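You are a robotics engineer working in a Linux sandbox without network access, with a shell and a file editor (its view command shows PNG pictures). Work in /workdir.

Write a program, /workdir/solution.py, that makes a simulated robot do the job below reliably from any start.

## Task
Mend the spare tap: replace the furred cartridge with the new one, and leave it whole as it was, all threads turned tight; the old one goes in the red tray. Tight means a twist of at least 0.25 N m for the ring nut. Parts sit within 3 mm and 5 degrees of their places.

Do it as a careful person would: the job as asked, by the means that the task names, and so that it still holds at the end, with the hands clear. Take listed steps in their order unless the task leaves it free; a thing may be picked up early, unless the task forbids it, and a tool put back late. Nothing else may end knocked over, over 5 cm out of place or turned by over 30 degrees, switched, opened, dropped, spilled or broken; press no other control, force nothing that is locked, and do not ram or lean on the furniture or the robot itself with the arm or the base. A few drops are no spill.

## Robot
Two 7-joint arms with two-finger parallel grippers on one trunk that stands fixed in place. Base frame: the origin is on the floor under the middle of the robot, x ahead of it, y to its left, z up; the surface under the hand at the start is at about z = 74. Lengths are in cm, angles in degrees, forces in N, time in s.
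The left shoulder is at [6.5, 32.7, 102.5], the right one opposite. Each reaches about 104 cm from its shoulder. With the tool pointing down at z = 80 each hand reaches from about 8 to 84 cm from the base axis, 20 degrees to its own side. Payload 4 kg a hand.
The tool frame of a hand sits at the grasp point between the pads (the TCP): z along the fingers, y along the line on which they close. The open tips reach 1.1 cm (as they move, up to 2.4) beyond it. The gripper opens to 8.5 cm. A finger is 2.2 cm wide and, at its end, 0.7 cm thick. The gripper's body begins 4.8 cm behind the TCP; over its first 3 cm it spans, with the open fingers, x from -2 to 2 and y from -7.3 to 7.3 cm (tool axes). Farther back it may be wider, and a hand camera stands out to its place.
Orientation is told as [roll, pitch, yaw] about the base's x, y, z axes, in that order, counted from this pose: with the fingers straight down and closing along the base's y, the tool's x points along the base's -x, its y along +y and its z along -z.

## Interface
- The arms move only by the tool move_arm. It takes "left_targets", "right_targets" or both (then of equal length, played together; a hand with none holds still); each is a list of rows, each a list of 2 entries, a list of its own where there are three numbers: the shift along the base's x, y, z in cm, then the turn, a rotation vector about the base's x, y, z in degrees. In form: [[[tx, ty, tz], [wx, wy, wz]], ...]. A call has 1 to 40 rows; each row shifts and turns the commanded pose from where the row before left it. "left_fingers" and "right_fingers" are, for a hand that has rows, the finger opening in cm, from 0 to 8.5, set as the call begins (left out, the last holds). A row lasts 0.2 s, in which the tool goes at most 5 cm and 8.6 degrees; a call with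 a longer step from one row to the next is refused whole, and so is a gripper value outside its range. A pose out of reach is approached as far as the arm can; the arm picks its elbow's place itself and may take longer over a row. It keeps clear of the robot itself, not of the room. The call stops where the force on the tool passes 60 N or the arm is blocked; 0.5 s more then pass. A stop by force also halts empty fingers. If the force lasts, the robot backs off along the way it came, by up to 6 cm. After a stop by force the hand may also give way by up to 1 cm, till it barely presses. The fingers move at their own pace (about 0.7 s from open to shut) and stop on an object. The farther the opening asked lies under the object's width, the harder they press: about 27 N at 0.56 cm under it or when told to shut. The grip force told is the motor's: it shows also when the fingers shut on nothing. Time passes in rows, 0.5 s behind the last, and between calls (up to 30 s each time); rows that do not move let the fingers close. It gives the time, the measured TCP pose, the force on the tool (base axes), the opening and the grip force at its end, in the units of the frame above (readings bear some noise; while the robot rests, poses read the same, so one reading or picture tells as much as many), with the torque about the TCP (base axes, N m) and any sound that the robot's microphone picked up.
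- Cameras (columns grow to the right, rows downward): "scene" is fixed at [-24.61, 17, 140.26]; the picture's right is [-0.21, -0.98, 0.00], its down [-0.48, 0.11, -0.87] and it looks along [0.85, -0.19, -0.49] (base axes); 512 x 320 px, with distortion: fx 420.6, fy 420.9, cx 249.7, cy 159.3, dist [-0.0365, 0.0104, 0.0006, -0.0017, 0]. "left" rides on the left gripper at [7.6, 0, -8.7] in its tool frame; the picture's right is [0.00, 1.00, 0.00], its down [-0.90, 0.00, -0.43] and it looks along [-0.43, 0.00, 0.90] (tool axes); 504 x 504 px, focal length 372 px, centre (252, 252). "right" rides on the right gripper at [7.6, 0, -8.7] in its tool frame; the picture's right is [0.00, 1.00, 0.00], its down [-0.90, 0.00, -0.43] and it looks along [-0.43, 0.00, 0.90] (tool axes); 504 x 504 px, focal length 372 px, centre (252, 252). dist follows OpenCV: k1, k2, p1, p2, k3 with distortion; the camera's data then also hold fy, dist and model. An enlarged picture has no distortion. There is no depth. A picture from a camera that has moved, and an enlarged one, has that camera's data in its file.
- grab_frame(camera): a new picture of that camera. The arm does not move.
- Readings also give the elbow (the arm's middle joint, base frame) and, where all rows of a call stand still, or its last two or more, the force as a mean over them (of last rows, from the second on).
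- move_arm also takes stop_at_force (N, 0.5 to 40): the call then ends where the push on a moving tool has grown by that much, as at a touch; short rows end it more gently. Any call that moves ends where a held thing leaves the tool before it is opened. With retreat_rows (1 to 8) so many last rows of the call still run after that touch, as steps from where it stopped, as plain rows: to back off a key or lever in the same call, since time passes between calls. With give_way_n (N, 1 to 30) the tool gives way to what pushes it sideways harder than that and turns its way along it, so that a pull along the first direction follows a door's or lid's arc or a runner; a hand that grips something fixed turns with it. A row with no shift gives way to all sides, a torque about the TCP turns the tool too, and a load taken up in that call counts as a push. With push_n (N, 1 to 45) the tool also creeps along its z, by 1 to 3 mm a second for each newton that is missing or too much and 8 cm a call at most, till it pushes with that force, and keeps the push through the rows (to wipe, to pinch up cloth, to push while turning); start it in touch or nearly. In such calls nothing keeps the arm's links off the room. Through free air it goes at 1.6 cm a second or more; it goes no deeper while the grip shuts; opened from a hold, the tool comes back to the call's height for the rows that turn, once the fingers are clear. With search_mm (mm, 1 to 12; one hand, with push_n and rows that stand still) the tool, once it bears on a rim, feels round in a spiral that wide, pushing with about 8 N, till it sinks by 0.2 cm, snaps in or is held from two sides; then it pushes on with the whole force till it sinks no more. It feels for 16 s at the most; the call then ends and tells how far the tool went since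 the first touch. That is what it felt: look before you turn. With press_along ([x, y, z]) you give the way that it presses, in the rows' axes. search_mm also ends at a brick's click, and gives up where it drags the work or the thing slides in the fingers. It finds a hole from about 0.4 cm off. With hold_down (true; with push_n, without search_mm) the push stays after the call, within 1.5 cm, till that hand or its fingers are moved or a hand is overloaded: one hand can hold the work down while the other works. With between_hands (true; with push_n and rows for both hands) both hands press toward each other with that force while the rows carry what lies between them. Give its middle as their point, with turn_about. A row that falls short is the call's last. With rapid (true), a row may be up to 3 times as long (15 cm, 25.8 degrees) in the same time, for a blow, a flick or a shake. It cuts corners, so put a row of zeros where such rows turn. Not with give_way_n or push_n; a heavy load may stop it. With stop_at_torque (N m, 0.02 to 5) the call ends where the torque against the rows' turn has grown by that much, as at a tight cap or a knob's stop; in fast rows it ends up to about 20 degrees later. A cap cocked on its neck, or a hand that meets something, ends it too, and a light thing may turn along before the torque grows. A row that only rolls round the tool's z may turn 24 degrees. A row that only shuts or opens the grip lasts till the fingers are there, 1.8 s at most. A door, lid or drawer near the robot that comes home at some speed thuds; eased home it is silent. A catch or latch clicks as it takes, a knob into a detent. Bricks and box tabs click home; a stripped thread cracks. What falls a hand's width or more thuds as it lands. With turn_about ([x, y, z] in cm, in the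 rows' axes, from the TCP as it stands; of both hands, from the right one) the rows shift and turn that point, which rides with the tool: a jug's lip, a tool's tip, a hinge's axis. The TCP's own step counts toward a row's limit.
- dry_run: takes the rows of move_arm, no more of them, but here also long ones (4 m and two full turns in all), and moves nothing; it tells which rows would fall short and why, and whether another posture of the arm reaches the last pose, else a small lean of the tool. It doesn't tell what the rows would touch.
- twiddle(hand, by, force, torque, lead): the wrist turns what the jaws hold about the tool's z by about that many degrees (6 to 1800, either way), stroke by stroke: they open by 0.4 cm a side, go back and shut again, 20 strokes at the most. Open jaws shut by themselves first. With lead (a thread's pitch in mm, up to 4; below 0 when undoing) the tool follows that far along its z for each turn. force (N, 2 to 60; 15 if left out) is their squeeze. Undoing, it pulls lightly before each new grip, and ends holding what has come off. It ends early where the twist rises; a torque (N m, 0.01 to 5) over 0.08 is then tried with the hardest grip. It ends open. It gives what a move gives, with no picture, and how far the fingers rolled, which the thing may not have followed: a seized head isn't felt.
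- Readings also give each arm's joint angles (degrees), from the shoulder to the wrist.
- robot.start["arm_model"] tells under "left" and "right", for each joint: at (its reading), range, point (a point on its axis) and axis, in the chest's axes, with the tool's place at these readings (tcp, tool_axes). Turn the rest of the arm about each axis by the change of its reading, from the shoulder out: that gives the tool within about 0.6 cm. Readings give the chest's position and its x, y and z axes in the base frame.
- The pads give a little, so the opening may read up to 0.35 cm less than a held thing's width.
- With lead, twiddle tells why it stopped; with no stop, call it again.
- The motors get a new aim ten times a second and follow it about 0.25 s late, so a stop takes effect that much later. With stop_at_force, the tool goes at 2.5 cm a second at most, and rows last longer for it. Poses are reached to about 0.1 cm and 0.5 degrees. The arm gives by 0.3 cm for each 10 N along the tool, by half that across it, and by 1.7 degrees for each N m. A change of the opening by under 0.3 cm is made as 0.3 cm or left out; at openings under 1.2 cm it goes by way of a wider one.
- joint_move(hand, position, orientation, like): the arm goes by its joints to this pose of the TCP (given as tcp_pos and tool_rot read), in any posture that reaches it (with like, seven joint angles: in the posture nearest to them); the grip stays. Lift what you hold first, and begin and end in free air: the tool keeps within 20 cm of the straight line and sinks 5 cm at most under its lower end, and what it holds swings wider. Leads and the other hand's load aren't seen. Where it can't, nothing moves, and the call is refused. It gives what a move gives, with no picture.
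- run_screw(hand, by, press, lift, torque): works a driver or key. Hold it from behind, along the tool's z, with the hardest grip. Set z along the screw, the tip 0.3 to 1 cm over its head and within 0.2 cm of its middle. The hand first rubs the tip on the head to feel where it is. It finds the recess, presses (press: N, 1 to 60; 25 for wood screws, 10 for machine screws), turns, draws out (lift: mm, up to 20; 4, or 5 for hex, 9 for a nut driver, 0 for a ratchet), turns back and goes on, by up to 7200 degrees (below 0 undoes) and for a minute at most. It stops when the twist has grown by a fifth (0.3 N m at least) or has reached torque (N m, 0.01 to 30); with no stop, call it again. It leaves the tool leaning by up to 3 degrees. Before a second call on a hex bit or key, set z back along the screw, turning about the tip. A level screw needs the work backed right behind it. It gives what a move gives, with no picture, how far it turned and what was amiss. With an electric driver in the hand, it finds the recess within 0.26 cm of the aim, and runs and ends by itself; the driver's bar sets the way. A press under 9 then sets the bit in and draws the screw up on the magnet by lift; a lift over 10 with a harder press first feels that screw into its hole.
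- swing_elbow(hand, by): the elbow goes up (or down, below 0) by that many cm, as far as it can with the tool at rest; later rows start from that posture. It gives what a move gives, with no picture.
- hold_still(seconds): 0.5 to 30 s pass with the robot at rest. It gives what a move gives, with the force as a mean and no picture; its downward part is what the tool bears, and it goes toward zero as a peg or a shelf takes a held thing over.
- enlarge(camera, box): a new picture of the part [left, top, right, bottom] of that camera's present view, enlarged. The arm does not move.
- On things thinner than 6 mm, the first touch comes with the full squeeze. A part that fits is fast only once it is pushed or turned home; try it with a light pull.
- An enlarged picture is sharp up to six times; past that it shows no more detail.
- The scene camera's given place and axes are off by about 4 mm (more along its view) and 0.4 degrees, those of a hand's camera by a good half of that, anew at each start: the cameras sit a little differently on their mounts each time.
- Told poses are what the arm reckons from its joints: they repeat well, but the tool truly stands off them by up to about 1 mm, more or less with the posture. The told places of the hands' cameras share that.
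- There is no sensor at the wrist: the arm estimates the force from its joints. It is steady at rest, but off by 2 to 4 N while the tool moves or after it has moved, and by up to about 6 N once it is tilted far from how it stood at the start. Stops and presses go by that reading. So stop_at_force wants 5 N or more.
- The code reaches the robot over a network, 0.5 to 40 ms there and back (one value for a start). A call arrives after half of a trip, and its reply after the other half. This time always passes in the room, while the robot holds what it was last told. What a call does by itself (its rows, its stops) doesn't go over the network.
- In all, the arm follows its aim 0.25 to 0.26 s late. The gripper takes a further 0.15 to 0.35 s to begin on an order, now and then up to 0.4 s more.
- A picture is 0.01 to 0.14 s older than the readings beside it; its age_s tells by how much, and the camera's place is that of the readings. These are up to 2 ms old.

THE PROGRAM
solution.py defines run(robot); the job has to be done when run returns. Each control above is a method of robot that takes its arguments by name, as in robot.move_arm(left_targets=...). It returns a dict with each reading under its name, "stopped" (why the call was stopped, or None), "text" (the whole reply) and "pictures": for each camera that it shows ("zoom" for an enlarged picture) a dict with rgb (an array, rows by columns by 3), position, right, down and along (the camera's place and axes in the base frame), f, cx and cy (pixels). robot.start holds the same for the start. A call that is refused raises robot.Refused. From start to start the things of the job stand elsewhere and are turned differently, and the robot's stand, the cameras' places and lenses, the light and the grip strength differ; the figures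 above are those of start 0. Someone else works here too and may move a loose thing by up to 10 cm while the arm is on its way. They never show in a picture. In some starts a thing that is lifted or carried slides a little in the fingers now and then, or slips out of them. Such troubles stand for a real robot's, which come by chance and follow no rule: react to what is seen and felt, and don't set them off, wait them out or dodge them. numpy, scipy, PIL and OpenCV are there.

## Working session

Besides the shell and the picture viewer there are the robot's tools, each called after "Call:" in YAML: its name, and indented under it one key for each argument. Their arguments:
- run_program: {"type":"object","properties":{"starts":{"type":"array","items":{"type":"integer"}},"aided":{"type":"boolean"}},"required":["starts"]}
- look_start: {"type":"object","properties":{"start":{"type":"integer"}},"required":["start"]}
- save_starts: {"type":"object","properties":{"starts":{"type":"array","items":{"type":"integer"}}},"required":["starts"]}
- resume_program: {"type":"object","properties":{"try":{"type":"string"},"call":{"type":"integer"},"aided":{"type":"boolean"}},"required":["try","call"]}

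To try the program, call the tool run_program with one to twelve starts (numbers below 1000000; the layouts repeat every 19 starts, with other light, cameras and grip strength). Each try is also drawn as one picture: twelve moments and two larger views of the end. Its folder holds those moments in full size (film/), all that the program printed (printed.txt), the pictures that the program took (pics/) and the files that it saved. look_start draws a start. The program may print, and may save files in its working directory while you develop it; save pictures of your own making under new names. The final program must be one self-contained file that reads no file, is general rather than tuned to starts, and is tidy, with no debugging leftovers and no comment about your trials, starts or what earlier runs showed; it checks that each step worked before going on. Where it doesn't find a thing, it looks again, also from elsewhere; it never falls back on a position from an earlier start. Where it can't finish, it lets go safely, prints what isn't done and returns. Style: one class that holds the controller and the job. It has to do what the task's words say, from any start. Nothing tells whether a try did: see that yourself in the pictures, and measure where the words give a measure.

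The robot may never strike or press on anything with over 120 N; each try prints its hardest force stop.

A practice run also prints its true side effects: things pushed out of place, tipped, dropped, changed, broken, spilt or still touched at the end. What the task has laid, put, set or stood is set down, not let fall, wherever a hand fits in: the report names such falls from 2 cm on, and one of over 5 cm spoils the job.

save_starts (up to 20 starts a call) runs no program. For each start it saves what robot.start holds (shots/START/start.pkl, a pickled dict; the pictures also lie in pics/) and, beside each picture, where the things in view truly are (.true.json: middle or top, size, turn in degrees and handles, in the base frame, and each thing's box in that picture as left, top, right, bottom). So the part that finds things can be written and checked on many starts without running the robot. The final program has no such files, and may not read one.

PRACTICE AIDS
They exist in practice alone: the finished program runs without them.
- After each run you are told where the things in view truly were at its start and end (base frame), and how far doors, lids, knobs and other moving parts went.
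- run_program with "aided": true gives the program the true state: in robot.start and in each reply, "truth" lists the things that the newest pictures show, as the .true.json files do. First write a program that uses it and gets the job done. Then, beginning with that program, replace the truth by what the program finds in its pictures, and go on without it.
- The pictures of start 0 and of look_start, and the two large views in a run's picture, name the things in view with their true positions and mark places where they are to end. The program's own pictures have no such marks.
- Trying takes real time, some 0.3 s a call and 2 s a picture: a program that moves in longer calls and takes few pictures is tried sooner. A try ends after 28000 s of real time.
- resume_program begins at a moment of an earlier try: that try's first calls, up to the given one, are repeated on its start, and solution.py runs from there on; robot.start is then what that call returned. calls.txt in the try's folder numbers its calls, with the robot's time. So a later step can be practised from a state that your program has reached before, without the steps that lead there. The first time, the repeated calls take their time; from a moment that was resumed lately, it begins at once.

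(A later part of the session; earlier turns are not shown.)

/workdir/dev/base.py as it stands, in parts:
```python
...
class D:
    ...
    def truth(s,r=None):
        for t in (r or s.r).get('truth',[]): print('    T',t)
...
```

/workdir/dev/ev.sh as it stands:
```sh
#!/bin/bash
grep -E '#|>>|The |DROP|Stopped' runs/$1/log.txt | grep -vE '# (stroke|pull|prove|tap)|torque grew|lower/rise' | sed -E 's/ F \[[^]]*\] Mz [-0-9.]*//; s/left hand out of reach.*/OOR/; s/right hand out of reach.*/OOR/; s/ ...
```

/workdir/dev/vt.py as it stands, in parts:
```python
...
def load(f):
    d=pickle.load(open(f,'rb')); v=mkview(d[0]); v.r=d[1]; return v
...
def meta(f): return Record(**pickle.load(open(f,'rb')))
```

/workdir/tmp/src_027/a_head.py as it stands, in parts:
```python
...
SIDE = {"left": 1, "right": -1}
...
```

Call:
run_program:
  starts: [38,39,42,46,48,50,51,52,53,54]
  aided: true

```text
start 38: the program ran to its end; ended at 523 s after 299 calls; force stops 0; side effects: none; picture: runs/030_start38/film.png
truly, at the start (base frame, cm): new cartridge middle [57.6, 15.6, 77.4], turned -46.0 degrees; ring nut middle [47.4, 3.6, 83.3], turned -45.0 degrees; tap lever middle [45.0, 1.1, 87.4], turned -45.0 degrees; red tray top [65.8, 7.8, 74.4], turned -45.0 degrees; blue caramel jar middle [62.3, -16.2, 76.2], turned -45.0 degrees; red tray middle [65.8, 7.8, 75.1], turned -45.0 degrees
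truly, at the end (base frame, cm): ring nut middle [47.4, 3.6, 83.3], turned 84.0 degrees; tap lever middle [45.0, 1.1, 87.5], turned -45.0 degrees; furred cartridge middle [66.0, 7.8, 77.8], turned -64.0 degrees; red tray top [65.8, 7.8, 74.4], turned -45.0 degrees; striped tea towel middle [52.2, 67.7, 100.8], its own corners [[64.8, 56.5, 88.7], [42.3, 78.7, 87.4], [40.5, 78.6, 89.9], [62.0, 56.4, 88.7]], 6% lying open
truly, parts that move: brown carton left wall turns from 90 (shut) to 0 (open) degrees: 2 at the start, 2 to 2 on the way, 2 at the end; brown carton left bottom flap turns from 90 (shut) to 0 (open) degrees: 0 at the start, 0 to 0 on the way, 0 at the end; brown carton left top flap turns from 90 (shut) to 0 (open) degrees: 0 at the start, 0 to 0 on the way, 0 at the end; brown carton front bottom flap turns from 90 (shut) to 0 (open) degrees: 0 at the start, 0 to 0 on the way, 0 at the end; brown carton front top flap turns from 90 (shut) to 0 (open) degrees: 0 at the start, 0 to 0 on the way, 0 at the end; brown carton back bottom flap turns from 90 (shut) to 0 (open) degrees: 0 at the start, 0 to 0 on the way, 0 at the end; brown carton back wall turns from 90 (shut) to 0 (open) degrees: 178 at the start, 178 to 178 on the way, 178 at the end
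 The tap is mended. left looks 36 cpu 25 grip 37.4 Ez 122.59 Ey -0.09 36.4  inserts 4 twists -0.02 0.19 0.03 0.05 0.03 0.71 0.65

start 39: the program ran to its end; ended at 525 s after 292 calls; force stops 0; side effects: none; picture: runs/030_start39/film.png
truly, at the start (base frame, cm): new cartridge middle [63.8, -9.2, 77.4], turned -176.0 degrees; ring nut middle [58.1, 0.1, 83.3], turned -45.0 degrees; tap lever middle [55.6, -2.4, 87.4], turned -45.0 degrees; red tray top [76.4, 4.3, 74.4], turned -45.0 degrees
truly, at the end (base frame, cm): ring nut middle [58.1, 0.1, 83.3], turned -3.0 degrees; tap lever middle [55.6, -2.4, 87.4], turned -45.0 degrees; furred cartridge middle [76.5, 4.4, 77.8], turned -15.0 degrees; red tray top [76.4, 4.3, 74.4], turned -45.0 degrees
truly, parts that move: brown carton left wall turns from 90 (shut) to 0 (open) degrees: 2 at the start, 2 to 2 on the way, 2 at the end; brown carton left bottom flap turns from 90 (shut) to 0 (open) degrees: 0 at the start, 0 to 0 on the way, 0 at the end; brown carton left top flap turns from 90 (shut) to 0 (open) degrees: 0 at the start, 0 to 0 on the way, 0 at the end; brown carton front bottom flap turns from 90 (shut) to 0 (open) degrees: 0 at the start, 0 to 0 on the way, 0 at the end; brown carton front top flap turns from 90 (shut) to 0 (open) degrees: 0 at the start, 0 to 0 on the way, 0 at the end
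 The tap is mended. left looks 35 cpu 21 grip 38.2 Ez 120.19 Ey 2.0 35.59  inserts 3 twists 0.12 0.08 0.06 -0.05 0.1 0.72 0.98

start 42: the program ran to its end; ended at 536 s after 307 calls; force stops 0; side effects: none; picture: runs/030_start42/film.png
truly, at the start (base frame, cm): new cartridge middle [48.8, -8.4, 77.4], turned -16.0 degrees; ring nut middle [41.0, 1.1, 83.3], turned 0.0 degrees; tap lever middle [41.0, -2.4, 87.4], turned 0.0 degrees; red tray top [50.1, 8.3, 74.4], turned 122.0 degrees; mixer tap leaflet middle [49.3, 35.5, 87.3], turned 2.0 degrees; red tray middle [50.1, 8.3, 75.1], turned 122.0 degrees; blue caramel jar middle [65.5, -2.4, 76.2], turned 0.0 degrees
truly, at the end (base frame, cm): ring nut middle [41.0, 1.1, 83.3], turned 134.0 degrees; tap lever middle [41.0, -2.4, 87.4], turned 0.0 degrees; furred cartridge middle [50.0, 8.2, 77.8], turned 1.0 degrees; red tray top [50.1, 8.3, 74.4], turned 122.0 degrees; striped tea towel middle [-1.0, 49.8, 100.8], its own corners [[15.8, 50.8, 88.7], [-15.7, 50.5, 87.4], [-17.0, 49.2, 89.9], [13.9, 48.7, 88.7]], 6% lying open; mixer tap leaflet middle [49.3, 35.5, 87.3], turned 2.0 degrees
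truly, parts that move: brown carton left wall turns from 90 (shut) to 0 (open) degrees: 2 at the start, 2 to 2 on the way, 2 at the end; brown carton left bottom flap turns from 90 (shut) to 0 (open) degrees: 0 at the start, 0 to 0 on the way, 0 at the end; brown carton left top flap turns from 90 (shut) to 0 (open) degrees: 0 at the start, 0 to 0 on the way, 0 at the end; brown carton front bottom flap turns from 90 (shut) to 0 (open) degrees: 0 at the start, 0 to 0 on the way, 0 at the end; brown carton front top flap turns from 90 (shut) to 0 (open) degrees: 0 at the start, 0 to 0 on the way, 0 at the end; brown carton back bottom flap turns from 90 (shut) to 0 (open) degrees: 0 at the start, 0 to 0 on the way, 0 at the end; brown carton back wall turns from 90 (shut) to 0 (open) degrees: 178 at the start, 178 to 178 on the way, 178 at the end
 The tap is mended. left looks 36 cpu 27 grip 26.7 Ez 124.09 Ey -0.2 34.78  inserts 4 twists 0.13 0.18 -0.01 0.28 0.08 0.49 0.52

start 46: the program ran to its end; ended at 549 s after 303 calls; force stops 0; side effects: none; picture: runs/030_start46/film.png
truly, at the start (base frame, cm): new cartridge middle [42.0, -9.2, 77.4], turned -30.0 degrees; ring nut middle [43.9, 0.1, 83.3], turned -45.0 degrees; tap lever middle [41.4, -2.4, 87.4], turned -45.0 degrees; red tray top [62.3, 4.3, 74.4], turned -45.0 degrees; blue caramel jar middle [58.8, -19.7, 76.2], turned -45.0 degrees; red jam jar middle [65.8, -12.7, 76.2], turned -45.0 degrees; brown carton left bottom flap middle [66.4, -31.9, 74.8], turned to 0.0 degrees (shut 90.0, open 0.0); brown carton front bottom flap middle [68.2, -34.3, 74.2], turned to 0.0 degrees (shut 90.0, open 0.0); brown carton left wall middle [72.5, -25.7, 74.8], turned to 2.0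 degrees (shut 90.0, open 0.0); brown carton middle [74.7, -27.9, 74.2], turned -45.0 degrees; red tray middle [62.3, 4.3, 75.1], turned -45.0 degrees; mixer tap leaflet middle [75.6, 21.6, 87.3], turned -47.0 degrees; brown carton left top flap middle [78.7, -19.6, 74.8], turned to 0.0 degrees (shut 90.0, open 0.0)
truly, at the end (base frame, cm): ring nut middle [43.9, 0.1, 83.3], turned 51.0 degrees; tap lever middle [41.5, -2.4, 87.4], turned -45.0 degrees; furred cartridge middle [62.3, 4.4, 77.8], turned -50.0 degrees; red tray top [62.3, 4.3, 74.4], turned -45.0 degrees
truly, parts that move: brown carton left bottom flap turns from 90 (shut) to 0 (open) degrees: 0 at the start, 0 to 0 on the way, 0 at the end; brown carton front bottom flap turns from 90 (shut) to 0 (open) degrees: 0 at the start, 0 to 0 on the way, 0 at the end; brown carton left wall turns from 90 (shut) to 0 (open) degrees: 2 at the start, 2 to 2 on the way, 2 at the end; brown carton left top flap turns from 90 (shut) to 0 (open) degrees: 0 at the start, 0 to 0 on the way, 0 at the end; brown carton front top flap turns from 90 (shut) to 0 (open) degrees: 0 at the start, 0 to 0 on the way, 0 at the end; brown carton back bottom flap turns from 90 (shut) to 0 (open) degrees: 0 at the start, 0 to 0 on the way, 0 at the end; brown carton back wall turns from 90 (shut) to 0 (open) degrees: 178 at the start, 178 to 178 on the way, 178 at the end
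 The tap is mended. left looks 36 cpu 37 grip 30.7 Ez 121.88 Ey -1.01 35.5  inserts 4 twists 0.15 0.07 0.11 0.06 -0.02 0.63 0.64

start 48: the program ran to its end; ended at 552 s after 309 calls; force stops 0; side effects: none; picture: runs/030_start48/film.png
truly, at the start (base frame, cm): new cartridge middle [56.0, -12.9, 77.4], turned 113.0 degrees; ring nut middle [46.0, -3.9, 83.3], turned 0.0 degrees; tap lever middle [46.0, -7.4, 87.4], turned 0.0 degrees; red tray top [56.0, 12.1, 74.4], turned 0.0 degrees; mixer tap leaflet middle [53.5, 31.5, 87.3], turned 0.0 degrees; red tray middle [56.0, 12.1, 75.1], turned 0.0 degrees; blue caramel jar middle [70.5, -7.4, 76.2], turned 0.0 degrees
truly, at the end (base frame, cm): new cartridge middle [46.0, -3.9, 83.8], turned 109.0 degrees; ring nut middle [46.0, -3.9, 83.3], turned 127.0 degrees; tap lever middle [46.1, -7.4, 87.4], turned 2.0 degrees; furred cartridge middle [56.1, 12.1, 77.8], turned 10.0 degrees; red tray top [56.0, 12.1, 74.4], turned 0.0 degrees; striped tea towel middle [4.0, 44.8, 100.8], its own corners [[20.8, 45.8, 88.7], [-10.7, 45.5, 87.4], [-12.0, 44.2, 89.9], [18.9, 43.7, 88.7]], 6% lying open; mixer tap leaflet middle [53.5, 31.5, 87.3], turned 0.0 degrees
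truly, parts that move: brown carton left wall turns from 90 (shut) to 0 (open) degrees: 2 at the start, 2 to 2 on the way, 2 at the end; brown carton left bottom flap turns from 90 (shut) to 0 (open) degrees: 0 at the start, 0 to 0 on the way, 0 at the end; brown carton left top flap turns from 90 (shut) to 0 (open) degrees: 0 at the start, 0 to 0 on the way, 0 at the end; brown carton front top flap turns from 90 (shut) to 0 (open) degrees: 0 at the start, 0 to 0 on the way, 0 at the end; brown carton front bottom flap turns from 90 (shut) to 0 (open) degrees: 0 at the start, 0 to 0 on the way, 0 at the end; brown carton back wall turns from 90 (shut) to 0 (open) degrees: 178 at the start, 178 to 178 on the way, 178 at the end; brown carton back top flap turns from 90 (shut) to 0 (open) degrees: 0 at the start, 0 to 0 on the way, 0 at the end
 The tap is mended. right looks 35 cpu 24 grip 26.6 Ez 118.1 Ey -38.72 0.1  inserts 3 twists 0.08 0.11 0.2 0.18 0.04 0.42 0.29 0.52 0.64

start 50: the program ran to its end; ended at 529 s after 291 calls; force stops 0; side effects: none; picture: runs/030_start50/film.png
truly, at the start (base frame, cm): new cartridge middle [62.0, 14.1, 77.4], turned 159.0 degrees; ring nut middle [47.4, 3.6, 83.3], turned -45.0 degrees; tap lever middle [45.0, 1.1, 87.4], turned -45.0 degrees; red tray top [60.0, 0.1, 74.4], turned -150.0 degrees; blue caramel jar middle [62.3, -16.2, 76.2], turned -45.0 degrees; red tray middle [60.0, 0.1, 75.1], turned -150.0 degrees; mixer tap leaflet middle [76.3, 20.2, 87.3], turned -43.0 degrees; red jam jar middle [69.4, -9.1, 76.2], turned -45.0 degrees; brown carton left bottom flap middle [69.9, -28.4, 74.8], turned to 0.0 degrees (shut 90.0, open 0.0)
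truly, at the end (base frame, cm): ring nut middle [47.4, 3.6, 83.3], turned 82.0 degrees; tap lever middle [45.0, 1.1, 87.4], turned -45.0 degrees; furred cartridge middle [60.2, 0.0, 77.8], turned -50.0 degrees; red tray top [60.0, 0.1, 74.4], turned -150.0 degrees; striped tea towel middle [52.2, 67.7, 100.8], its own corners [[64.8, 56.5, 88.7], [42.3, 78.7, 87.4], [40.5, 78.6, 89.9], [62.0, 56.4, 88.7]], 6% lying open
truly, parts that move: brown carton left bottom flap turns from 90 (shut) to 0 (open) degrees: 0 at the start, 0 to 0 on the way, 0 at the end; brown carton left wall turns from 90 (shut) to 0 (open) degrees: 2 at the start, 2 to 2 on the way, 2 at the end; brown carton left top flap turns from 90 (shut) to 0 (open) degrees: 0 at the start, 0 to 0 on the way, 0 at the end; brown carton front bottom flap turns from 90 (shut) to 0 (open) degrees: 0 at the start, 0 to 0 on the way, 0 at the end; brown carton front top flap turns from 90 (shut) to 0 (open) degrees: 0 at the start, 0 to 0 on the way, 0 at the end; brown carton back bottom flap turns from 90 (shut) to 0 (open) degrees: 0 at the start, 0 to 0 on the way, 0 at the end; brown carton back wall turns from 90 (shut) to 0 (open) degrees: 178 at the start, 178 to 178 on the way, 178 at the end
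 The tap is mended. left looks 35 cpu 34 grip 35.4 Ez 121.09 Ey -0.0 36.73  inserts 3 twists 0.1 0.13 0.02 0.07 0.0 0.79 0.79

start 51: the program ran to its end; ended at 704 s after 400 calls; force stops 0; side effects: scrap tray was pushed out of place; picture: runs/030_start51/film.png
truly, at the start (base frame, cm): new cartridge middle [33.8, -6.6, 77.4], turned -63.0 degrees; ring nut middle [43.9, -7.0, 83.3], turned -45.0 degrees; tap lever middle [41.4, -9.5, 87.4], turned -45.0 degrees; red tray top [56.4, -8.9, 74.4], turned -3.0 degrees; red tray middle [56.4, -8.9, 75.1], turned -3.0 degrees; mixer tap leaflet middle [75.4, 12.4, 87.3], turned -40.0 degrees; blue caramel jar middle [58.8, -26.8, 76.2], turned -45.0 degrees
truly, at the end (base frame, cm): new cartridge middle [43.8, -7.0, 83.8], turned -68.0 degrees; ring nut middle [43.9, -7.0, 83.3], turned -102.0 degrees; tap lever middle [41.4, -9.5, 87.4], turned -45.0 degrees; furred cartridge middle [56.8, -13.9, 77.8], turned -53.0 degrees; red tray top [56.8, -14.0, 74.4], turned 32.0 degrees; striped tea towel middle [48.7, 57.2, 100.8], its own corners [[61.2, 45.9, 88.7], [38.8, 68.1, 87.4], [36.9, 68.0, 89.9], [58.5, 45.8, 88.7]], 6% lying open
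truly, parts that move: brown carton left wall turns from 90 (shut) to 0 (open) degrees: 2 at the start, 2 to 2 on the way, 2 at the end; brown carton left bottom flap turns from 90 (shut) to 0 (open) degrees: 0 at the start, 0 to 0 on the way, 0 at the end; brown carton left top flap turns from 90 (shut) to 0 (open) degrees: 0 at the start, 0 to 0 on the way, 0 at the end; brown carton front bottom flap turns from 90 (shut) to 0 (open) degrees: 0 at the start, 0 to 0 on the way, 0 at the end; brown carton front top flap turns from 90 (shut) to 0 (open) degrees: 0 at the start, 0 to 0 on the way, 0 at the end
 The lever: slip. The lever: slip. The lever: slip. The ring nut: it found no proper footing. The tap is mended. right looks 57 cpu 63 grip 42.3 Ez 118.39 Ey -37.38 -0.31  inserts 4 twists 0.28 0.15 0.1 0.09 0.01 0.89 0.55

start 52: the program ran to its end; ended at 528 s after 297 calls; force stops 0; side effects: none; picture: runs/030_start52/film.png
truly, at the start (base frame, cm): new cartridge middle [60.4, 8.5, 77.4], turned -79.0 degrees; ring nut middle [46.0, -3.9, 83.3], turned 0.0 degrees; tap lever middle [46.0, -7.4, 87.4], turned 0.0 degrees; red tray top [46.7, 5.9, 74.4], turned -15.0 degrees; mixer tap leaflet middle [53.3, 24.6, 87.3], turned 2.0 degrees; red tray middle [46.7, 5.9, 75.1], turned -15.0 degrees; blue caramel jar middle [70.5, -7.4, 76.2], turned 0.0 degrees; red jam jar middle [70.5, 2.6, 76.2], turned 0.0 degrees
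truly, at the end (base frame, cm): ring nut middle [46.0, -3.9, 83.3], turned 70.0 degrees; tap lever middle [46.0, -7.4, 87.4], turned 1.0 degrees; furred cartridge middle [46.8, 5.9, 77.8], turned -30.0 degrees; red tray top [46.7, 5.9, 74.4], turned -15.0 degrees; striped tea towel middle [4.0, 44.8, 100.8], its own corners [[20.8, 45.8, 88.7], [-10.7, 45.5, 87.4], [-12.0, 44.2, 89.9], [18.9, 43.7, 88.7]], 6% lying open; mixer tap leaflet middle [53.3, 24.6, 87.3], turned 2.0 degrees
truly, parts that move: brown carton left wall turns from 90 (shut) to 0 (open) degrees: 2 at the start, 2 to 2 on the way, 2 at the end; brown carton left bottom flap turns from 90 (shut) to 0 (open) degrees: 0 at the start, 0 to 0 on the way, 0 at the end; brown carton left top flap turns from 90 (shut) to 0 (open) degrees: 0 at the start, 0 to 0 on the way, 0 at the end; brown carton front bottom flap turns from 90 (shut) to 0 (open) degrees: 0 at the start, 0 to 0 on the way, 0 at the end; brown carton front top flap turns from 90 (shut) to 0 (open) degrees: 0 at the start, 0 to 0 on the way, 0 at the end; brown carton back wall turns from 90 (shut) to 0 (open) degrees: 178 at the start, 178 to 178 on the way, 178 at the end; brown carton back top flap turns from 90 (shut) to 0 (open) degrees: 0 at the start, 0 to 0 on the way, 0 at the end
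 The tap is mended. left looks 35 cpu 26 grip 44.5 Ez 123.29 Ey -2.41 34.31  inserts 3 twists 0.02 0.05 0.17 -0.08 0.11 0.69 0.96

start 53: the program ran to its end; ended at 339 s after 123 calls; force stops 0; side effects: none; picture: runs/030_start53/film.png
truly, at the start (base frame, cm): new cartridge middle [51.0, -19.8, 77.4], turned 3.0 degrees; ring nut middle [43.9, -7.0, 83.3], turned -45.0 degrees; tap lever middle [41.4, -9.5, 87.4], turned -45.0 degrees; red tray top [62.3, -2.8, 74.4], turned -45.0 degrees; blue caramel jar middle [58.8, -26.8, 76.2], turned -45.0 degrees; brown carton left bottom flap middle [66.3, -39.0, 74.8], turned to 0.0 degrees (shut 90.0, open 0.0); red jam jar middle [65.8, -19.7, 76.2], turned -45.0 degrees; brown carton front bottom flap middle [68.2, -41.4, 74.2], turned to 0.0 degrees (shut 90.0, open 0.0); brown carton left wall middle [72.5, -32.8, 74.8], turned to 2.0 degrees (shut 90.0, open 0.0)
truly, at the end (base frame, cm): new cartridge middle [51.0, -19.8, 77.4], turned 3.0 degrees; ring nut middle [43.9, -7.0, 83.3], turned -45.0 degrees; tap lever middle [41.4, -9.5, 87.4], turned -45.0 degrees; red tray top [62.3, -2.8, 74.4], turned -45.0 degrees; striped tea towel middle [48.7, 57.1, 100.8], its own corners [[61.2, 45.9, 88.7], [38.8, 68.1, 87.4], [36.9, 68.0, 89.9], [58.5, 45.8, 88.7]], 6% lying open; blue caramel jar middle [58.8, -26.8, 76.2], turned -45.0 degrees; red tray middle [62.3, -2.8, 75.1], turned -45.0 degrees; red jam jar middle [65.8, -19.7, 76.2], turned -45.0 degrees
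truly, parts that move: brown carton left bottom flap turns from 90 (shut) to 0 (open) degrees: 0 at the start, 0 to 0 on the way, 0 at the end; brown carton front bottom flap turns from 90 (shut) to 0 (open) degrees: 0 at the start, 0 to 0 on the way, 0 at the end; brown carton left wall turns from 90 (shut) to 0 (open) degrees: 2 at the start, 2 to 2 on the way, 2 at the end
 Stopped: the lever was not found. right looks 25 cpu 254 grip 0.2 Ez 111.79 Ey -55.01 -36.39  inserts 0 twists

start 54: the program ran to its end; ended at 520 s after 296 calls; force stops 0; side effects: none; picture: runs/030_start54/film.png
truly, at the start (base frame, cm): new cartridge middle [53.3, -14.3, 77.4], turned -101.0 degrees; ring nut middle [43.9, 0.1, 83.3], turned -45.0 degrees; tap lever middle [41.4, -2.4, 87.4], turned -45.0 degrees; red tray top [54.9, 0.2, 74.4], turned -96.0 degrees; blue caramel jar middle [58.8, -19.7, 76.2], turned -45.0 degrees; red jam jar middle [65.8, -12.7, 76.2], turned -45.0 degrees; red tray middle [54.9, 0.2, 75.1], turned -96.0 degrees; brown carton left bottom flap middle [66.4, -31.9, 74.8], turned to 0.0 degrees (shut 90.0, open 0.0); mixer tap leaflet middle [76.0, 20.8, 87.3], turned -45.0 degrees
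truly, at the end (base frame, cm): new cartridge middle [44.0, 0.1, 83.8], turned -107.0 degrees; ring nut middle [43.9, 0.1, 83.3], turned 115.0 degrees; tap lever middle [41.4, -2.4, 87.4], turned -45.0 degrees; furred cartridge middle [55.1, 0.3, 77.8], turned -56.0 degrees; red tray top [54.9, 0.2, 74.4], turned -96.0 degrees; striped tea towel middle [48.7, 64.2, 100.8], its own corners [[61.2, 53.0, 88.7], [38.8, 75.1, 87.4], [36.9, 75.1, 89.9], [58.5, 52.8, 88.7]], 6% lying open
truly, parts that move: brown carton left bottom flap turns from 90 (shut) to 0 (open) degrees: 0 at the start, 0 to 0 on the way, 0 at the end; brown carton left wall turns from 90 (shut) to 0 (open) degrees: 2 at the start, 2 to 2 on the way, 2 at the end; brown carton left top flap turns from 90 (shut) to 0 (open) degrees: 0 at the start, 0 to 0 on the way, 0 at the end; brown carton front top flap turns from 90 (shut) to 0 (open) degrees: 0 at the start, 0 to 0 on the way, 0 at the end; brown carton front bottom flap turns from 90 (shut) to 0 (open) degrees: 0 at the start, 0 to 0 on the way, 0 at the end; brown carton back bottom flap turns from 90 (shut) to 0 (open) degrees: 0 at the start, 0 to 0 on the way, 0 at the end; brown carton back top flap turns from 90 (shut) to 0 (open) degrees: 0 at the start, 0 to 0 on the way, 0 at the end
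 The tap is mended. right looks 35 cpu 23 grip 31.3 Ez 123.09 Ey -39.0 1.0  inserts 3 twists 0.03 0.18 0.13 0.11 0.11 0.75 0.77
```

```bash
cd /workdir; sed -E 's/ F \[[^]]*\] Mz [-0-9.]*//; s/right hand out of reach.*/OOR/; s/ +/ /g' runs/030_start53/log.txt | cut -c1-200 | head -40
```

```text
 v01 survey
 v02 survey
 1 9.4 clear_arm/rise l [37.07, 6.22, 116.18] [0.0, -0.1, -0.1] g 8.53 J [0, 97, 140] E [14, 27, 143] 
 2 10.3 survey/clear_arm l [34.26, 6.2, 113.28] [0.0, -0.1, -0.1] g 8.53 J [0, 90, 137] E [12, 28, 144] 
 3 13.3 survey/clear_arm l [27.86, 31.99, 112.07] [0.0, 0.4, 90.3] g 8.53 J [3, 89, 81] E [-3, 38, 143] 
 4 15.9 measure_tap/travel r [42.49, -28.19, 106.29] [-0.2, -0.3, 71.0] g 8.53 J [55, 117, 175] E [36, -55, 122] >> OOR
 5 16.7 travel/raise_elbow r [42.49, -28.2, 106.31] [-0.2, -0.2, 70.9] g 8.53 J [55, 117, 175] E [36, -55, 122] >> OOR
 6 17.5 measure_tap/travel r [42.42, -28.1, 106.25] [-0.2, -0.2, 71.4] g 8.53 J [55, 117, 176] E [36, -55, 122] >> OOR
 7 18.3 travel/raise_elbow r [42.43, -28.11, 106.24] [-0.2, -0.2, 71.4] g 8.53 J [55, 117, 176] E [36, -55, 122] >> OOR
 v03 sight_tap
 9 20.3 measure_tap/travel r [42.36, -27.98, 106.19] [-0.2, -0.2, 71.4] g 8.53 J [55, 117, 175] E [36, -55, 122] >> OOR
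 10 21.2 travel/raise_elbow r [42.36, -27.99, 106.2] [-0.2, -0.2, 71.4] g 8.53 J [55, 117, 175] E [36, -55, 122] >> OOR
 11 21.9 measure_tap/travel r [42.24, -27.82, 106.07] [-0.2, -0.2, 72.2] g 8.53 J [55, 117, 176] E [36, -55, 122] >> OOR
 12 22.8 travel/raise_elbow r [42.25, -27.83, 106.08] [-0.2, -0.2, 72.2] g 8.53 J [55, 117, 176] E [36, -55, 122] >> OOR
 v04 sight_tap
 14 24.9 measure_tap/travel r [42.36, -25.05, 105.73] [-0.7, -0.2, 76.2] g 8.53 J [57, 118, 175] E [38, -52, 122] >> OOR
 15 25.7 travel/raise_elbow r [42.36, -25.08, 105.72] [-0.7, -0.2, 76.1] g 8.53 J [57, 118, 175] E [38, -52, 122] >> OOR
 16 29.5 measure_tap/travel r [42.78, -18.57, 101.86] [-0.4, -0.1, 85.3] g 8.53 J [62, 118, 175] E [43, -46, 118] >> OOR
 17 30.4 travel/raise_elbow r [42.78, -18.57, 101.88] [-0.4, -0.1, 85.3] g 8.53 J [62, 118, 175] E [43, -46, 118] >> OOR
 v05 sight_tap
 # tap [43.85 -6.75] yaws [-135.0, -134.7, -134.6] mount [ 0.03 -0.15 -0.14] res [[0.01, 0.0, -0.01], [0.01, 0.07, -0.08], [-0.01, -0.07, 0.11]] true [43.9, -7.0, 83.3]
 19 32.3 locate/travel r [42.67, -18.23, 101.69] [-0.7, -0.3, 86.1] g 8.53 J [63, 117, 176] E [43, -46, 118] >> OOR
 20 33.2 travel/raise_elbow r [42.67, -18.24, 101.7] [-0.7, -0.3, 86.1] g 8.53 J [63, 117, 176] E [43, -46, 118] >> OOR
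 21 38.1 locate/travel r [40.28, -13.2, 97.99] [-3.2, -1.0, 98.3] g 8.53 J [68, 117, 175] E [46, -40, 114] >> OOR
 22 39.0 travel/raise_elbow r [40.28, -13.2, 97.99] [-3.2, -1.0, 98.2] g 8.53 J [68, 117, 175] E [46, -40, 114] >> OOR
 v06 locate
 # find lever v6 at [43.9 -6.7 85.1] tilt 0 err [ 0.07 0.25 -0.22] eyaw 0.8 c 0.83 s 0.57 v 1.00
 24 40.1 locate/travel r [40.26, -13.13, 97.89] [-3.2, -1.0, 98.2] g 8.53 J [68, 117, 175] E [46, -40, 114] >> OOR
 25 40.9 travel/raise_elbow r [40.26, -13.13, 97.89] [-3.2, -1.0, 98.2] g 8.53 J [68, 117, 175] E [46, -40, 114] >> OOR
 26 41.7 locate/travel r [40.23, -12.97, 97.78] [-3.2, -1.0, 98.7] g 8.53 J [68, 117, 176] E [46, -40, 114] >> OOR
 27 42.5 travel/raise_elbow r [40.24, -12.98, 97.79] [-3.2, -1.0, 98.7] g 8.53 J [68, 117, 176] E [46, -40, 113] >> OOR
 v07 locate
 # find lever v7 at [43.9 -6.8 85.2] tilt 0 err [ 0.07 0.16 -0.11] eyaw 0.8 c 0.82 s 0.59 v 1.00
 29 43.6 locate/travel r [40.16, -12.89, 97.69] [-3.2, -1.0, 98.8] g 8.53 J [68, 117, 175] E [46, -40, 114] >> OOR
 30 44.5 travel/raise_elbow r [40.17, -12.9, 97.7] [-3.2, -1.0, 98.7] g 8.53 J [68, 117, 175] E [46, -40, 114] >> OOR
 31 45.2 locate/travel r [40.04, -12.71, 97.69] [-3.3, -0.7, 99.1] g 8.53 J [68, 117, 175] E [46, -40, 114] >> OOR
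 32 46.1 travel/raise_elbow r [40.05, -12.72, 97.69] [-3.3, -0.7, 99.1] g 8.53 J [68, 117, 175] E [46, -40, 114] >> OOR
 v08 locate
 # find lever v8 at [43.9 -6.8 85.3] tilt 0 err [ 0.01 0.22 -0.06] eyaw -0.5 c 0.83 s 0.58 v 1.00
 34 47.2 locate/travel r [40.08, -12.73, 97.59] [-3.3, -0.7, 99.1] g 8.53 J [68, 117, 175] E [46, -40, 114] >> OOR
```

```bash
cd /workdir && bash dev/ev.sh 030_start51 | head -70
```

```text
 # find lever v6 at [43.9 -7.1 85.4] tilt 0 err [ 0.02 -0.07 0.04] eyaw 0.2 c 0.77 s 0.69 v 1.00
 19 47.4 take/rise r [43.9, -7.06, 89.39] [0.0, -0.1, -134.7] g 4.22 J [20, 56, -7] E [28, -28, 138] >> heard: pop
 21 50.9 reach/travel r [52.57, 3.37, 93.03] [-0.1, -0.5, -179.9] g 2.89 J [12, 75, -45] E [32, -19, 132] >> stopped in row 6 (right hand): the held thing left the tool; 
The lever: it slipped out of the fingers.
 # find lever v7 at [62.8 0.9 74. ] tilt 0 err [ 0.1 -0.09 0.05] eyaw 0.5 c 0.88 s 0.71 v 0.84
 # find lever v8 at [62.8 0.9 74. ] tilt 0 err [ 0.14 -0.09 0.05] eyaw 1.1 c 0.80 s 0.63 v 1.00
 # find lever v9 at [62.6 0.9 74. ] tilt 0 err [-0.05 -0.12 0.05] eyaw -0.1 c 0.77 s 0.68 v 0.95
 # find lever v10 at [62.6 0.9 74. ] tilt 0 err [-0.07 -0.12 0.05] eyaw -0.6 c 0.75 s 0.68 v 0.91
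 40 87.2 reach/travel r [52.38, 3.36, 86.41] [-0.3, 7.9, -179.8] g 3.08 J [14, 54, -50] E [30, -17, 133] >> heard: thud | stopped in row 14 (right hand): the held thing l
The lever: it slipped out of the fingers.
 # find lever v12 at [52.5 -3.6 77. ] tilt 173 err [-0.03 -0.11 0.07] eyaw -178.7 ttilt 173 c 0.85 s 0.64 v 1.00
 # find lever v13 at [52.4 -3.6 77. ] tilt 173 err [-0.05 -0.01 0.07] eyaw -179.7 ttilt 173 c 0.90 s 0.61 v 1.00
 # find lever v14 at [52.5 -3.7 77. ] tilt 173 err [-0.06 -0.22 0.07] eyaw -177.9 ttilt 173 c 0.50 s 0.60 v 1.00
 # find lever v15 at [52.5 -3.7 77. ] tilt 173 err [-0.02 -0.17 0.07] eyaw -179.3 ttilt 173 c 0.38 s 0.59 v 0.98
 63 129.2 reach/travel r [52.67, 6.36, 93.06] [-0.1, 0.2, -59.8] g 3.08 J [37, 83, 60] E [38, -21, 128] >> heard: thud | stopped in row 8 (right hand): the held thing lef
The lever: it slipped out of the fingers.
 # find lever v16 at [48.5 10.9 74. ] tilt 0 err [-0.1 -0.04 0.05] eyaw -0.8 c 0.90 s 0.75 v 1.00
 # find lever v17 at [48.5 10.9 74. ] tilt 0 err [-0.04 -0.11 0.05] eyaw -0.9 c 0.88 s 0.67 v 1.00
 # find lever v18 at [48.5 10.9 74. ] tilt 0 err [-0.03 -0.1 0.05] eyaw -0.7 c 0.82 s 0.70 v 0.95
 # find lever v19 at [48.6 10.9 74. ] tilt 0 err [ 0.03 -0.05 0.05] eyaw -0.7 c 0.72 s 0.70 v 0.91
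 # grip lever v21 at [59.4 2. 77.2] tilt 0 err [ 0.05 -0. 0.13] eyaw -0.4 [0.62] in tool [-0.13 -0.03 2.64]
 # setdown 0.11
 # find lever v22 at [59.4 2. 74. ] tilt 0 err [-0.02 -0.04 0.05] eyaw 0.8 c 0.82 s 0.61 v 1.00
 # find ring nut v23 at [43.9 -7. 81.7] tilt 0 err [ 0. -0.04 0.1 ] c 0.64 s 0.73 v 1.00
 # grip ring nut v25 at [43.8 5. 77.5] tilt 0 err [-0.14 0.02 0.22] [0.68] in tool [ 0.14 -0.01 2.62]
 # setdown 0.69
The ring nut: it found no proper footing.
 # grip ring nut v27 at [ 41.8 -17.4 76.5] tilt 0 err [ 0. -0.13 0.3 ] [0.65] in tool [ 0.08 -0.02 3.02]
 # setdown 0.28
 # find ring nut v28 at [ 42. -17.3 74. ] tilt 0 err [-0.05 -0.04 0.05] c 0.59 s 0.76 v 1.00
 # find ring nut v29 at [ 42. -17.3 74. ] tilt 0 err [-0.08 0. 0.05] c 0.73 s 0.65 v 1.00
 # find ring nut v30 at [ 42. -17.2 74. ] tilt 0 err [-0.09 0.06 0.05] c 0.82 s 0.53 v 1.00
 # grip ring nut v32 at [ 46.3 -20.5 77.3] tilt 0 err [ 0.01 -0.13 0.29] [0.67] in tool [ 0.2 -0.01 2.39]
 # setdown 0.31
 # find ring nut v33 at [ 46.2 -20.3 74. ] tilt 0 err [-0.02 -0.07 0.05] c 0.60 s 0.75 v 1.00
 # find old cartridge v34 at [43.9 -7.1 80.5] tilt 0 err [-0.02 -0.06 0.06] c 0.64 s 0.59 v 1.00
 # find tray v35 at [ 56.8 -14.2 74. ] tilt 0 err [-0. -0.15 0. ] c 0.91 s 0.65 v 1.00
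 # find tray v36 at [ 56.8 -14. 74. ] tilt 0 err [-0.05 0.09 0. ] c 0.90 s 0.65 v 0.95
 # grip old cartridge v37 at [ 56.8 -14. 77.4] tilt 0 err [-0.04 -0.13 0.11] [0.57] in tool [ 0.05 -0.05 4.89]
 # setdown 0.15
 # find old cartridge v38 at [ 56.7 -13.9 74.4] tilt 0 err [-0.07 -0.04 0. ] c 0.94 s 0.67 v 1.00
 # find tray v39 at [ 56.8 -14. 74. ] tilt 0 err [-0.05 -0.04 0. ] c 0.83 s 0.67 v 0.84
 # find new cartridge v40 at [33.7 -6.7 74. ] tilt 0 err [-0.06 -0.13 0. ] c 0.78 s 0.62 v 1.00
 # find new cartridge v41 at [33.7 -6.6 74. ] tilt 0 err [-0.06 -0.04 0. ] c 0.81 s 0.64 v 1.00
 # find new cartridge v42 at [33.7 -6.7 74. ] tilt 0 err [-0.13 -0.09 0. ] c 0.77 s 0.62 v 1.00
 # grip new cartridge v43 at [43.9 -7.1 83.4] tilt 0 err [ 0.02 -0.15 0.05] [0.65] in tool [ 0.09 -0.03 4.81]
 # insert new cartridge 0.14
 # find new cartridge v44 at [43.9 -7.1 80.7] tilt 0 err [ 0.09 -0.12 0.3 ] c 0.77 s 0.67 v 1.00
 # find ring nut v45 at [ 46.2 -20.3 74. ] tilt 0 err [-0.04 -0.07 0.05] c 0.61 s 0.74 v 1.00
 # find ring nut v46 at [ 46.1 -20.2 74. ] tilt 0 err [-0.07 -0.04 0.05] c 0.67 s 0.68 v 1.00
 # find ring nut v47 at [ 46.1 -20.2 74. ] tilt 0 err [-0.08 -0.02 0.05] c 0.60 s 0.56 v 1.00
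 # grip ring nut v48 at [44. -7.2 88. ] tilt 0 err [ 0.08 -0.2 0.35] [0.74] in tool [ 0.16 -0.02 2.33]
 # insert ring nut 0.49
 # grip ring nut v49 at [43.7 -7. 87.7] tilt 0 err [ 0.04 -0.19 0.24] [0.74] in tool [ 0.15 -0.02 2.33]
 # insert ring nut 0.32
360 642.3 regrip_nut/raise_elbow r [43.78, -7.1, 84.69] [0.1, -0.1, -39.8] g 6.99 J [11, 46, 96] E [28, -24, 137] >> OOR
 # find ring nut v50 at [43.8 -7.1 81.8] tilt 0 err [-0.07 -0.08 0.15] c 0.58 s 0.67 v 1.00
 # find lever v51 at [59.3 1.9 74. ] tilt 0 err [-0.08 -0.1 0.05] eyaw 0.4 c 0.89 s 0.67 v 1.00
 # find lever v52 at [59.4 1.9 74. ] tilt 0 err [-0. -0.08 0.05] eyaw 0.1 c 0.76 s 0.70 v 0.96
 # find lever v53 at [59.4 1.9 74. ] tilt 0 err [-0.05 -0.03 0.05] eyaw -0.7 c 0.61 s 0.73 v 0.91
 # grip lever v54 at [43.8 -7.1 88.2] tilt 0 err [-0.04 0. 0.06] eyaw 0.6 ttilt 1 [0.73] in tool [-0.1 -0.02 2.69]
 # insert lever 0.01
390 691.9 fit_lever/rise r [43.75, -7.17, 87.73] [0.1, 8.6, -134.9] g 4.22 J [-6, 38, 18] E [21, -22, 140] >> heard: snap
 # find lever v55 at [43.8 -7. 85.2] tilt 0 err [-0.08 -0.03 -0.14] eyaw 0.4 c 0.67 s 0.72 v 1.00
 # find old cartridge v56 at [ 56.7 -13.8 74.4] tilt 0 err [-0.09 0.07 0. ] c 0.95 s 0.59 v 1.00
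 # find tray v57 at [ 56.7 -14.1 74. ] tilt 0 err [-0.09 -0.08 0. ] c 0.63 s 0.67 v 0.84
The tap is mended.
```

```bash
cd /workdir && cat > tmp/t6.py <<'E'
exec(open('dev/vt.py').read())
last=None
for f in sorted(glob.glob('runs/030_start51/v*.pkl'))[:24]:
    d=meta(f); t=d.truth.get('red tray'); print(f[-7:-4],d.who,t and (t['top'],t['yaw']),d.truth.get('tap lever',{}).get('centre'),d.places.get('tray',np.eye(4))[:2,3])
for i in range(19):
    s=pickle.load(open(f'shots/{i}/start.pkl','rb'))
    print(i,*[(h[0],np.round(s[h+'_tcp_pos']).astype(int).tolist(),np.round(s[h+'_joint angles']).astype(int).tolist(),np.round(s[h+'_elbow']).astype(int).tolist()) for h in SIDE])
E
python3 tmp/t6.py; sed -E 's/ Mz [-0-9.]*//; s/right hand out of reach.*/OOR/; s/ +/ /g' runs/030_start51/log.txt | cut -c1-170 | sed -n '/^ *40 /,/^ *64 /p'
```

```text
v01 survey ([56.4, -8.9, 74.4], -3.0) [41.4, -9.5, 87.4] [0. 0.]
v02 survey ([56.4, -8.9, 74.4], -3.0) [41.4, -9.5, 87.4] [0. 0.]
v03 sight_tap ([56.4, -8.9, 74.4], -3.0) [41.4, -9.5, 87.4] [56.69 -8.55]
v04 sight_tap ([56.4, -8.9, 74.4], -3.0) [41.4, -9.5, 87.4] [56.69 -8.55]
v05 sight_tap ([56.4, -8.9, 74.4], -3.0) [41.4, -9.5, 87.4] [56.69 -8.55]
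v06 locate ([56.4, -8.9, 74.4], -3.0) [41.4, -9.5, 87.4] [56.69 -8.55]
v07 locate ([56.2, -9.1, 74.4], -4.0) [62.8, -2.5, 76.0] [56.69 -8.55]
v08 locate ([56.2, -9.1, 74.4], -4.0) [62.8, -2.5, 76.0] [56.69 -8.55]
v09 follow ([56.2, -9.1, 74.4], -4.0) [62.8, -2.5, 76.0] [56.69 -8.55]
v10 follow ([56.2, -9.1, 74.4], -4.0) [62.8, -2.5, 76.0] [56.69 -8.55]
v11 park ([56.2, -9.1, 74.4], -4.0) [49.1, 3.4, 92.3] [56.69 -8.55]
v12 locate ([56.8, -14.1, 74.4], 32.0) [49.1, -2.0, 75.3] [56.69 -8.55]
v13 locate ([56.8, -14.1, 74.4], 32.0) [49.1, -2.0, 75.3] [56.69 -8.55]
v14 follow ([56.8, -14.1, 74.4], 32.0) [49.1, -2.0, 75.3] [56.69 -8.55]
v15 follow ([56.8, -14.1, 74.4], 32.0) [49.1, -2.0, 75.3] [56.69 -8.55]
v16 locate ([56.8, -14.1, 74.4], 32.0) [46.1, 8.5, 76.0] [56.69 -8.55]
v17 locate ([56.8, -14.1, 74.4], 32.0) [46.1, 8.5, 76.0] [56.69 -8.55]
v18 follow ([56.8, -14.1, 74.4], 32.0) [46.1, 8.5, 76.0] [56.69 -8.55]
v19 follow ([56.8, -14.1, 74.4], 32.0) [46.1, 8.5, 76.0] [56.69 -8.55]
v20 park ([56.8, -14.1, 74.4], 32.0) [55.9, 2.0, 92.3] [56.69 -8.55]
v21 measure_grip ([56.8, -14.1, 74.4], 32.0) [55.9, 2.0, 79.1] [56.69 -8.55]
v22 locate ([56.8, -14.1, 74.4], 32.0) [55.9, 1.9, 76.0] [56.69 -8.55]
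v23 locate ([56.8, -14.1, 74.4], 32.0) [55.9, 1.9, 76.0] [56.69 -8.55]
v24 park ([56.8, -14.1, 74.4], 32.0) [55.9, 1.9, 76.0] [56.69 -8.55]
0 ('l', [38, 26, 112], [122, -30, 73, 93, 29, 95, 132], [18, 50, 139]) ('r', [37, -7, 115], [38, 12, -2, 74, 0, 94, 140], [13, -28, 144])
1 ('l', [36, 10, 115], [37, 9, 1, 77, 0, 94, 144], [11, 30, 144]) ('r', [47, -27, 108], [-29, 22, -55, 82, 18, 85, 155], [19, -41, 142])
2 ('l', [43, 17, 111], [-10, 16, -45, 81, 11, 87, 146], [17, 36, 143]) ('r', [35, -15, 118], [32, 4, -1, 78, 0, 98, 148], [9, -32, 144])
3 ('l', [42, 19, 111], [-10, 13, -40, 83, 8, 87, 150], [15, 35, 144]) ('r', [35, -14, 116], [13, 5, -23, 80, 2, 94, 145], [10, -33, 144])
4 ('l', [41, 20, 112], [-10, 11, -37, 83, 7, 88, 153], [14, 35, 144]) ('r', [43, -17, 112], [-3, 15, -37, 79, 9, 89, 148], [17, -34, 143])
5 ('l', [43, 15, 114], [1, 16, -34, 72, 9, 94, 146], [18, 33, 143]) ('r', [41, -22, 110], [-17, 10, -42, 87, 7, 85, 155], [13, -36, 144])
6 ('l', [43, 15, 113], [9, 15, -23, 74, 6, 91, 149], [17, 32, 143]) ('r', [42, -19, 108], [-26, 21, -67, 88, 20, 84, 138], [19, -40, 142])
7 ('l', [43, 16, 110], [0, 16, -35, 81, 9, 86, 146], [18, 34, 143]) ('r', [41, -21, 112], [-26, 14, -57, 83, 11, 89, 150], [14, -38, 144])
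8 ('l', [42, 20, 115], [-16, 14, -48, 76, 10, 94, 149], [15, 36, 143]) ('r', [47, -27, 109], [-30, 22, -55, 82, 18, 86, 155], [19, -41, 142])
9 ('l', [44, 14, 113], [2, 18, -35, 74, 10, 92, 144], [18, 33, 143]) ('r', [42, -18, 114], [-3, 14, -35, 75, 8, 93, 149], [16, -34, 143])
10 ('l', [35, 13, 115], [15, 7, -23, 80, 3, 93, 142], [11, 32, 144]) ('r', [42, -20, 117], [-14, 14, -47, 73, 10, 97, 150], [15, -36, 143])
11 ('l', [37, 6, 116], [43, 14, 3, 69, -1, 97, 139], [14, 26, 143]) ('r', [49, -39, 109], [28, 20, 53, 81, -16, 87, -156], [20, -26, 142])
12 ('l', [40, 23, 112], [-42, 20, -81, 86, 20, 91, 142], [16, 43, 142]) ('r', [44, -15, 109], [-4, 19, -42, 81, 13, 84, 142], [19, -35, 142])
13 ('l', [44, 12, 108], [8, 20, -30, 79, 10, 83, 142], [20, 32, 142]) ('r', [42, -34, 108], [119, -40, 76, 94, 39, 96, 137], [20, -56, 135])
14 ('l', [43, 17, 109], [-20, 21, -62, 83, 18, 86, 139], [19, 39, 142]) ('r', [41, -20, 113], [-20, 14, -53, 80, 12, 91, 148], [15, -37, 143])
15 ('l', [54, 6, 107], [20, 35, -19, 55, 11, 92, 144], [29, 25, 137]) ('r', [45, -38, 112], [37, 16, 61, 81, -14, 91, -158], [16, -26, 143])
16 ('l', [44, 13, 113], [6, 19, -32, 72, 10, 92, 144], [19, 32, 142]) ('r', [42, -19, 108], [-26, 22, -67, 87, 20, 85, 138], [19, -40, 142])
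17 ('l', [49, 24, 107], [-25, 28, -61, 79, 25, 87, 145], [23, 42, 140]) ('r', [35, -13, 116], [24, 6, -12, 80, 1, 94, 144], [10, -32, 144])
18 ('l', [45, 11, 110], [16, 20, -20, 74, 7, 87, 144], [20, 30, 142]) ('r', [47, -28, 107], [-31, 21, -54, 84, 17, 83, 157], [18, -41, 142])
 40 87.2 reach/travel r [52.38, 3.36, 86.41] [-0.3, 7.9, -179.8] F [-2.1, -0.3, 2.7] g 3.08 J [14, 54, -50] E [30, -17, 133] >> heard: thud | stopped in row 14 (right han
 41 89.1 let_go/set_fingers r [52.38, 3.36, 86.4] [-0.3, 7.9, -179.8] F [-2.1, -0.3, 2.7] g 6.38 J [14, 54, -50] E [30, -17, 133] 
The lever: it slipped out of the fingers; trying again.
 42 90.3 travel/rise r [52.38, 3.36, 93.02] [-0.4, 8.0, -179.9] F [-1.4, -0.3, 0.7] g 6.38 J [13, 63, -48] E [28, -18, 135] 
 43 91.5 locate/travel r [52.55, 3.4, 92.98] [0.2, 0.2, -179.7] F [-1.6, -1.4, 0.5] g 8.51 J [9, 74, -43] E [31, -18, 133] 
 v12 locate
 # find lever v12 at [52.5 -3.6 77. ] tilt 173 err [-0.03 -0.11 0.07] eyaw -178.7 ttilt 173 c 0.85 s 0.64 v 1.00
 45 95.9 locate/travel r [52.35, -3.54, 93.04] [0.0, 0.3, -179.7] F [-2.4, 0.5, -0.6] g 8.51 J [8, 68, -38] E [30, -22, 136] 
 v13 locate
 # find lever v13 at [52.4 -3.6 77. ] tilt 173 err [-0.05 -0.01 0.07] eyaw -179.7 ttilt 173 c 0.90 s 0.61 v 1.00
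 47 106.2 reach/travel r [52.47, -3.45, 92.96] [2.1, -3.3, -169.2] F [0.8, -0.1, 0.9] g 6.38 J [10, 75, -29] E [31, -21, 134] 
 48 107.1 reach/travel r [52.51, -3.42, 93.02] [2.3, -7.6, -158.5] F [-2.9, -2.1, 1.4] g 6.38 J [12, 82, -18] E [33, -21, 132] 
 49 108.2 reach/travel r [52.6, -3.29, 93.0] [1.7, -11.8, -148.1] F [-3.1, -1.5, -0.3] g 6.38 J [14, 89, -9] E [35, -20, 130] 
 50 109.1 reach/travel r [52.74, -3.22, 93.04] [-0.9, -16.0, -137.5] F [-0.4, -2.0, 0.3] g 6.38 J [15, 96, 2] E [36, -19, 128] 
 51 110.0 reach/travel r [52.88, -3.12, 92.99] [-4.8, -19.4, -125.8] F [-0.6, -1.3, -0.1] g 6.38 J [17, 104, 13] E [38, -17, 125] 
 52 110.8 reach/travel r [52.93, -3.1, 93.06] [-7.7, -20.6, -119.9] F [-0.9, -1.2, -0.1] g 6.38 J [18, 108, 18] E [38, -17, 124] 
 53 116.9 reach/travel r [52.86, -3.15, 79.53] [-7.7, -20.8, -120.0] F [-2.2, -1.6, 1.6] g 6.38 J [20, 91, 16] E [41, -16, 119] 
 v14 follow
 # find lever v14 at [52.5 -3.7 77. ] tilt 173 err [-0.06 -0.22 0.07] eyaw -177.9 ttilt 173 c 0.50 s 0.60 v 1.00
 55 118.6 _run_code/take r [52.95, -3.16, 77.92] [-7.5, -21.0, -118.4] F [-1.2, -1.7, -1.2] g 6.38 J [20, 90, 17] E [41, -16, 118] 
 v15 follow
 # find lever v15 at [52.5 -3.7 77. ] tilt 173 err [-0.02 -0.17 0.07] eyaw -179.3 ttilt 173 c 0.38 s 0.59 v 0.98
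 57 119.7 _run_code/take r [52.97, -3.16, 77.98] [-7.4, -20.9, -119.5] F [-2.4, 0.8, 0.1] g 6.38 J [20, 90, 16] E [41, -16, 118] 
 58 121.4 close_on/set_fingers r [52.95, -3.21, 77.99] [-7.5, -20.9, -119.6] F [-1.2, -0.2, 1.6] g 4.14 J [20, 90, 16] E [41, -16, 119] 
 59 123.0 take/rise r [52.93, -3.25, 79.47] [-7.4, -20.9, -119.6] F [-0.8, -1.4, -2.1] g 4.14 J [20, 91, 16] E [41, -16, 119] 
 60 125.3 travel/rise r [52.94, -3.21, 93.05] [-7.5, -21.0, -119.6] F [-2.3, -1.2, 0.6] g 4.14 J [18, 108, 19] E [38, -16, 124] 
 61 126.2 reach/travel r [52.94, -3.23, 93.13] [-2.2, -6.9, -121.0] F [-0.2, 0.8, 0.3] g 4.14 J [25, 84, 11] E [36, -24, 131] 
 62 127.1 reach/travel r [53.01, -3.25, 93.16] [-0.1, -0.2, -121.2] F [-1.6, 0.1, -3.2] g 4.14 J [26, 73, 8] E [34, -27, 133] 
 63 129.2 reach/travel r [52.67, 6.36, 93.06] [-0.1, 0.2, -59.8] F [-0.9, -2.8, -0.5] g 3.08 J [37, 83, 60] E [38, -21, 128] >> heard: thud | stopped in row 8 (right hand
 64 131.2 let_go/set_fingers r [52.65, 6.38, 93.05] [-0.1, 0.2, -59.8] F [-0.2, -2.5, -0.3] g 6.38 J [37, 83, 60] E [38, -21, 128] 
```

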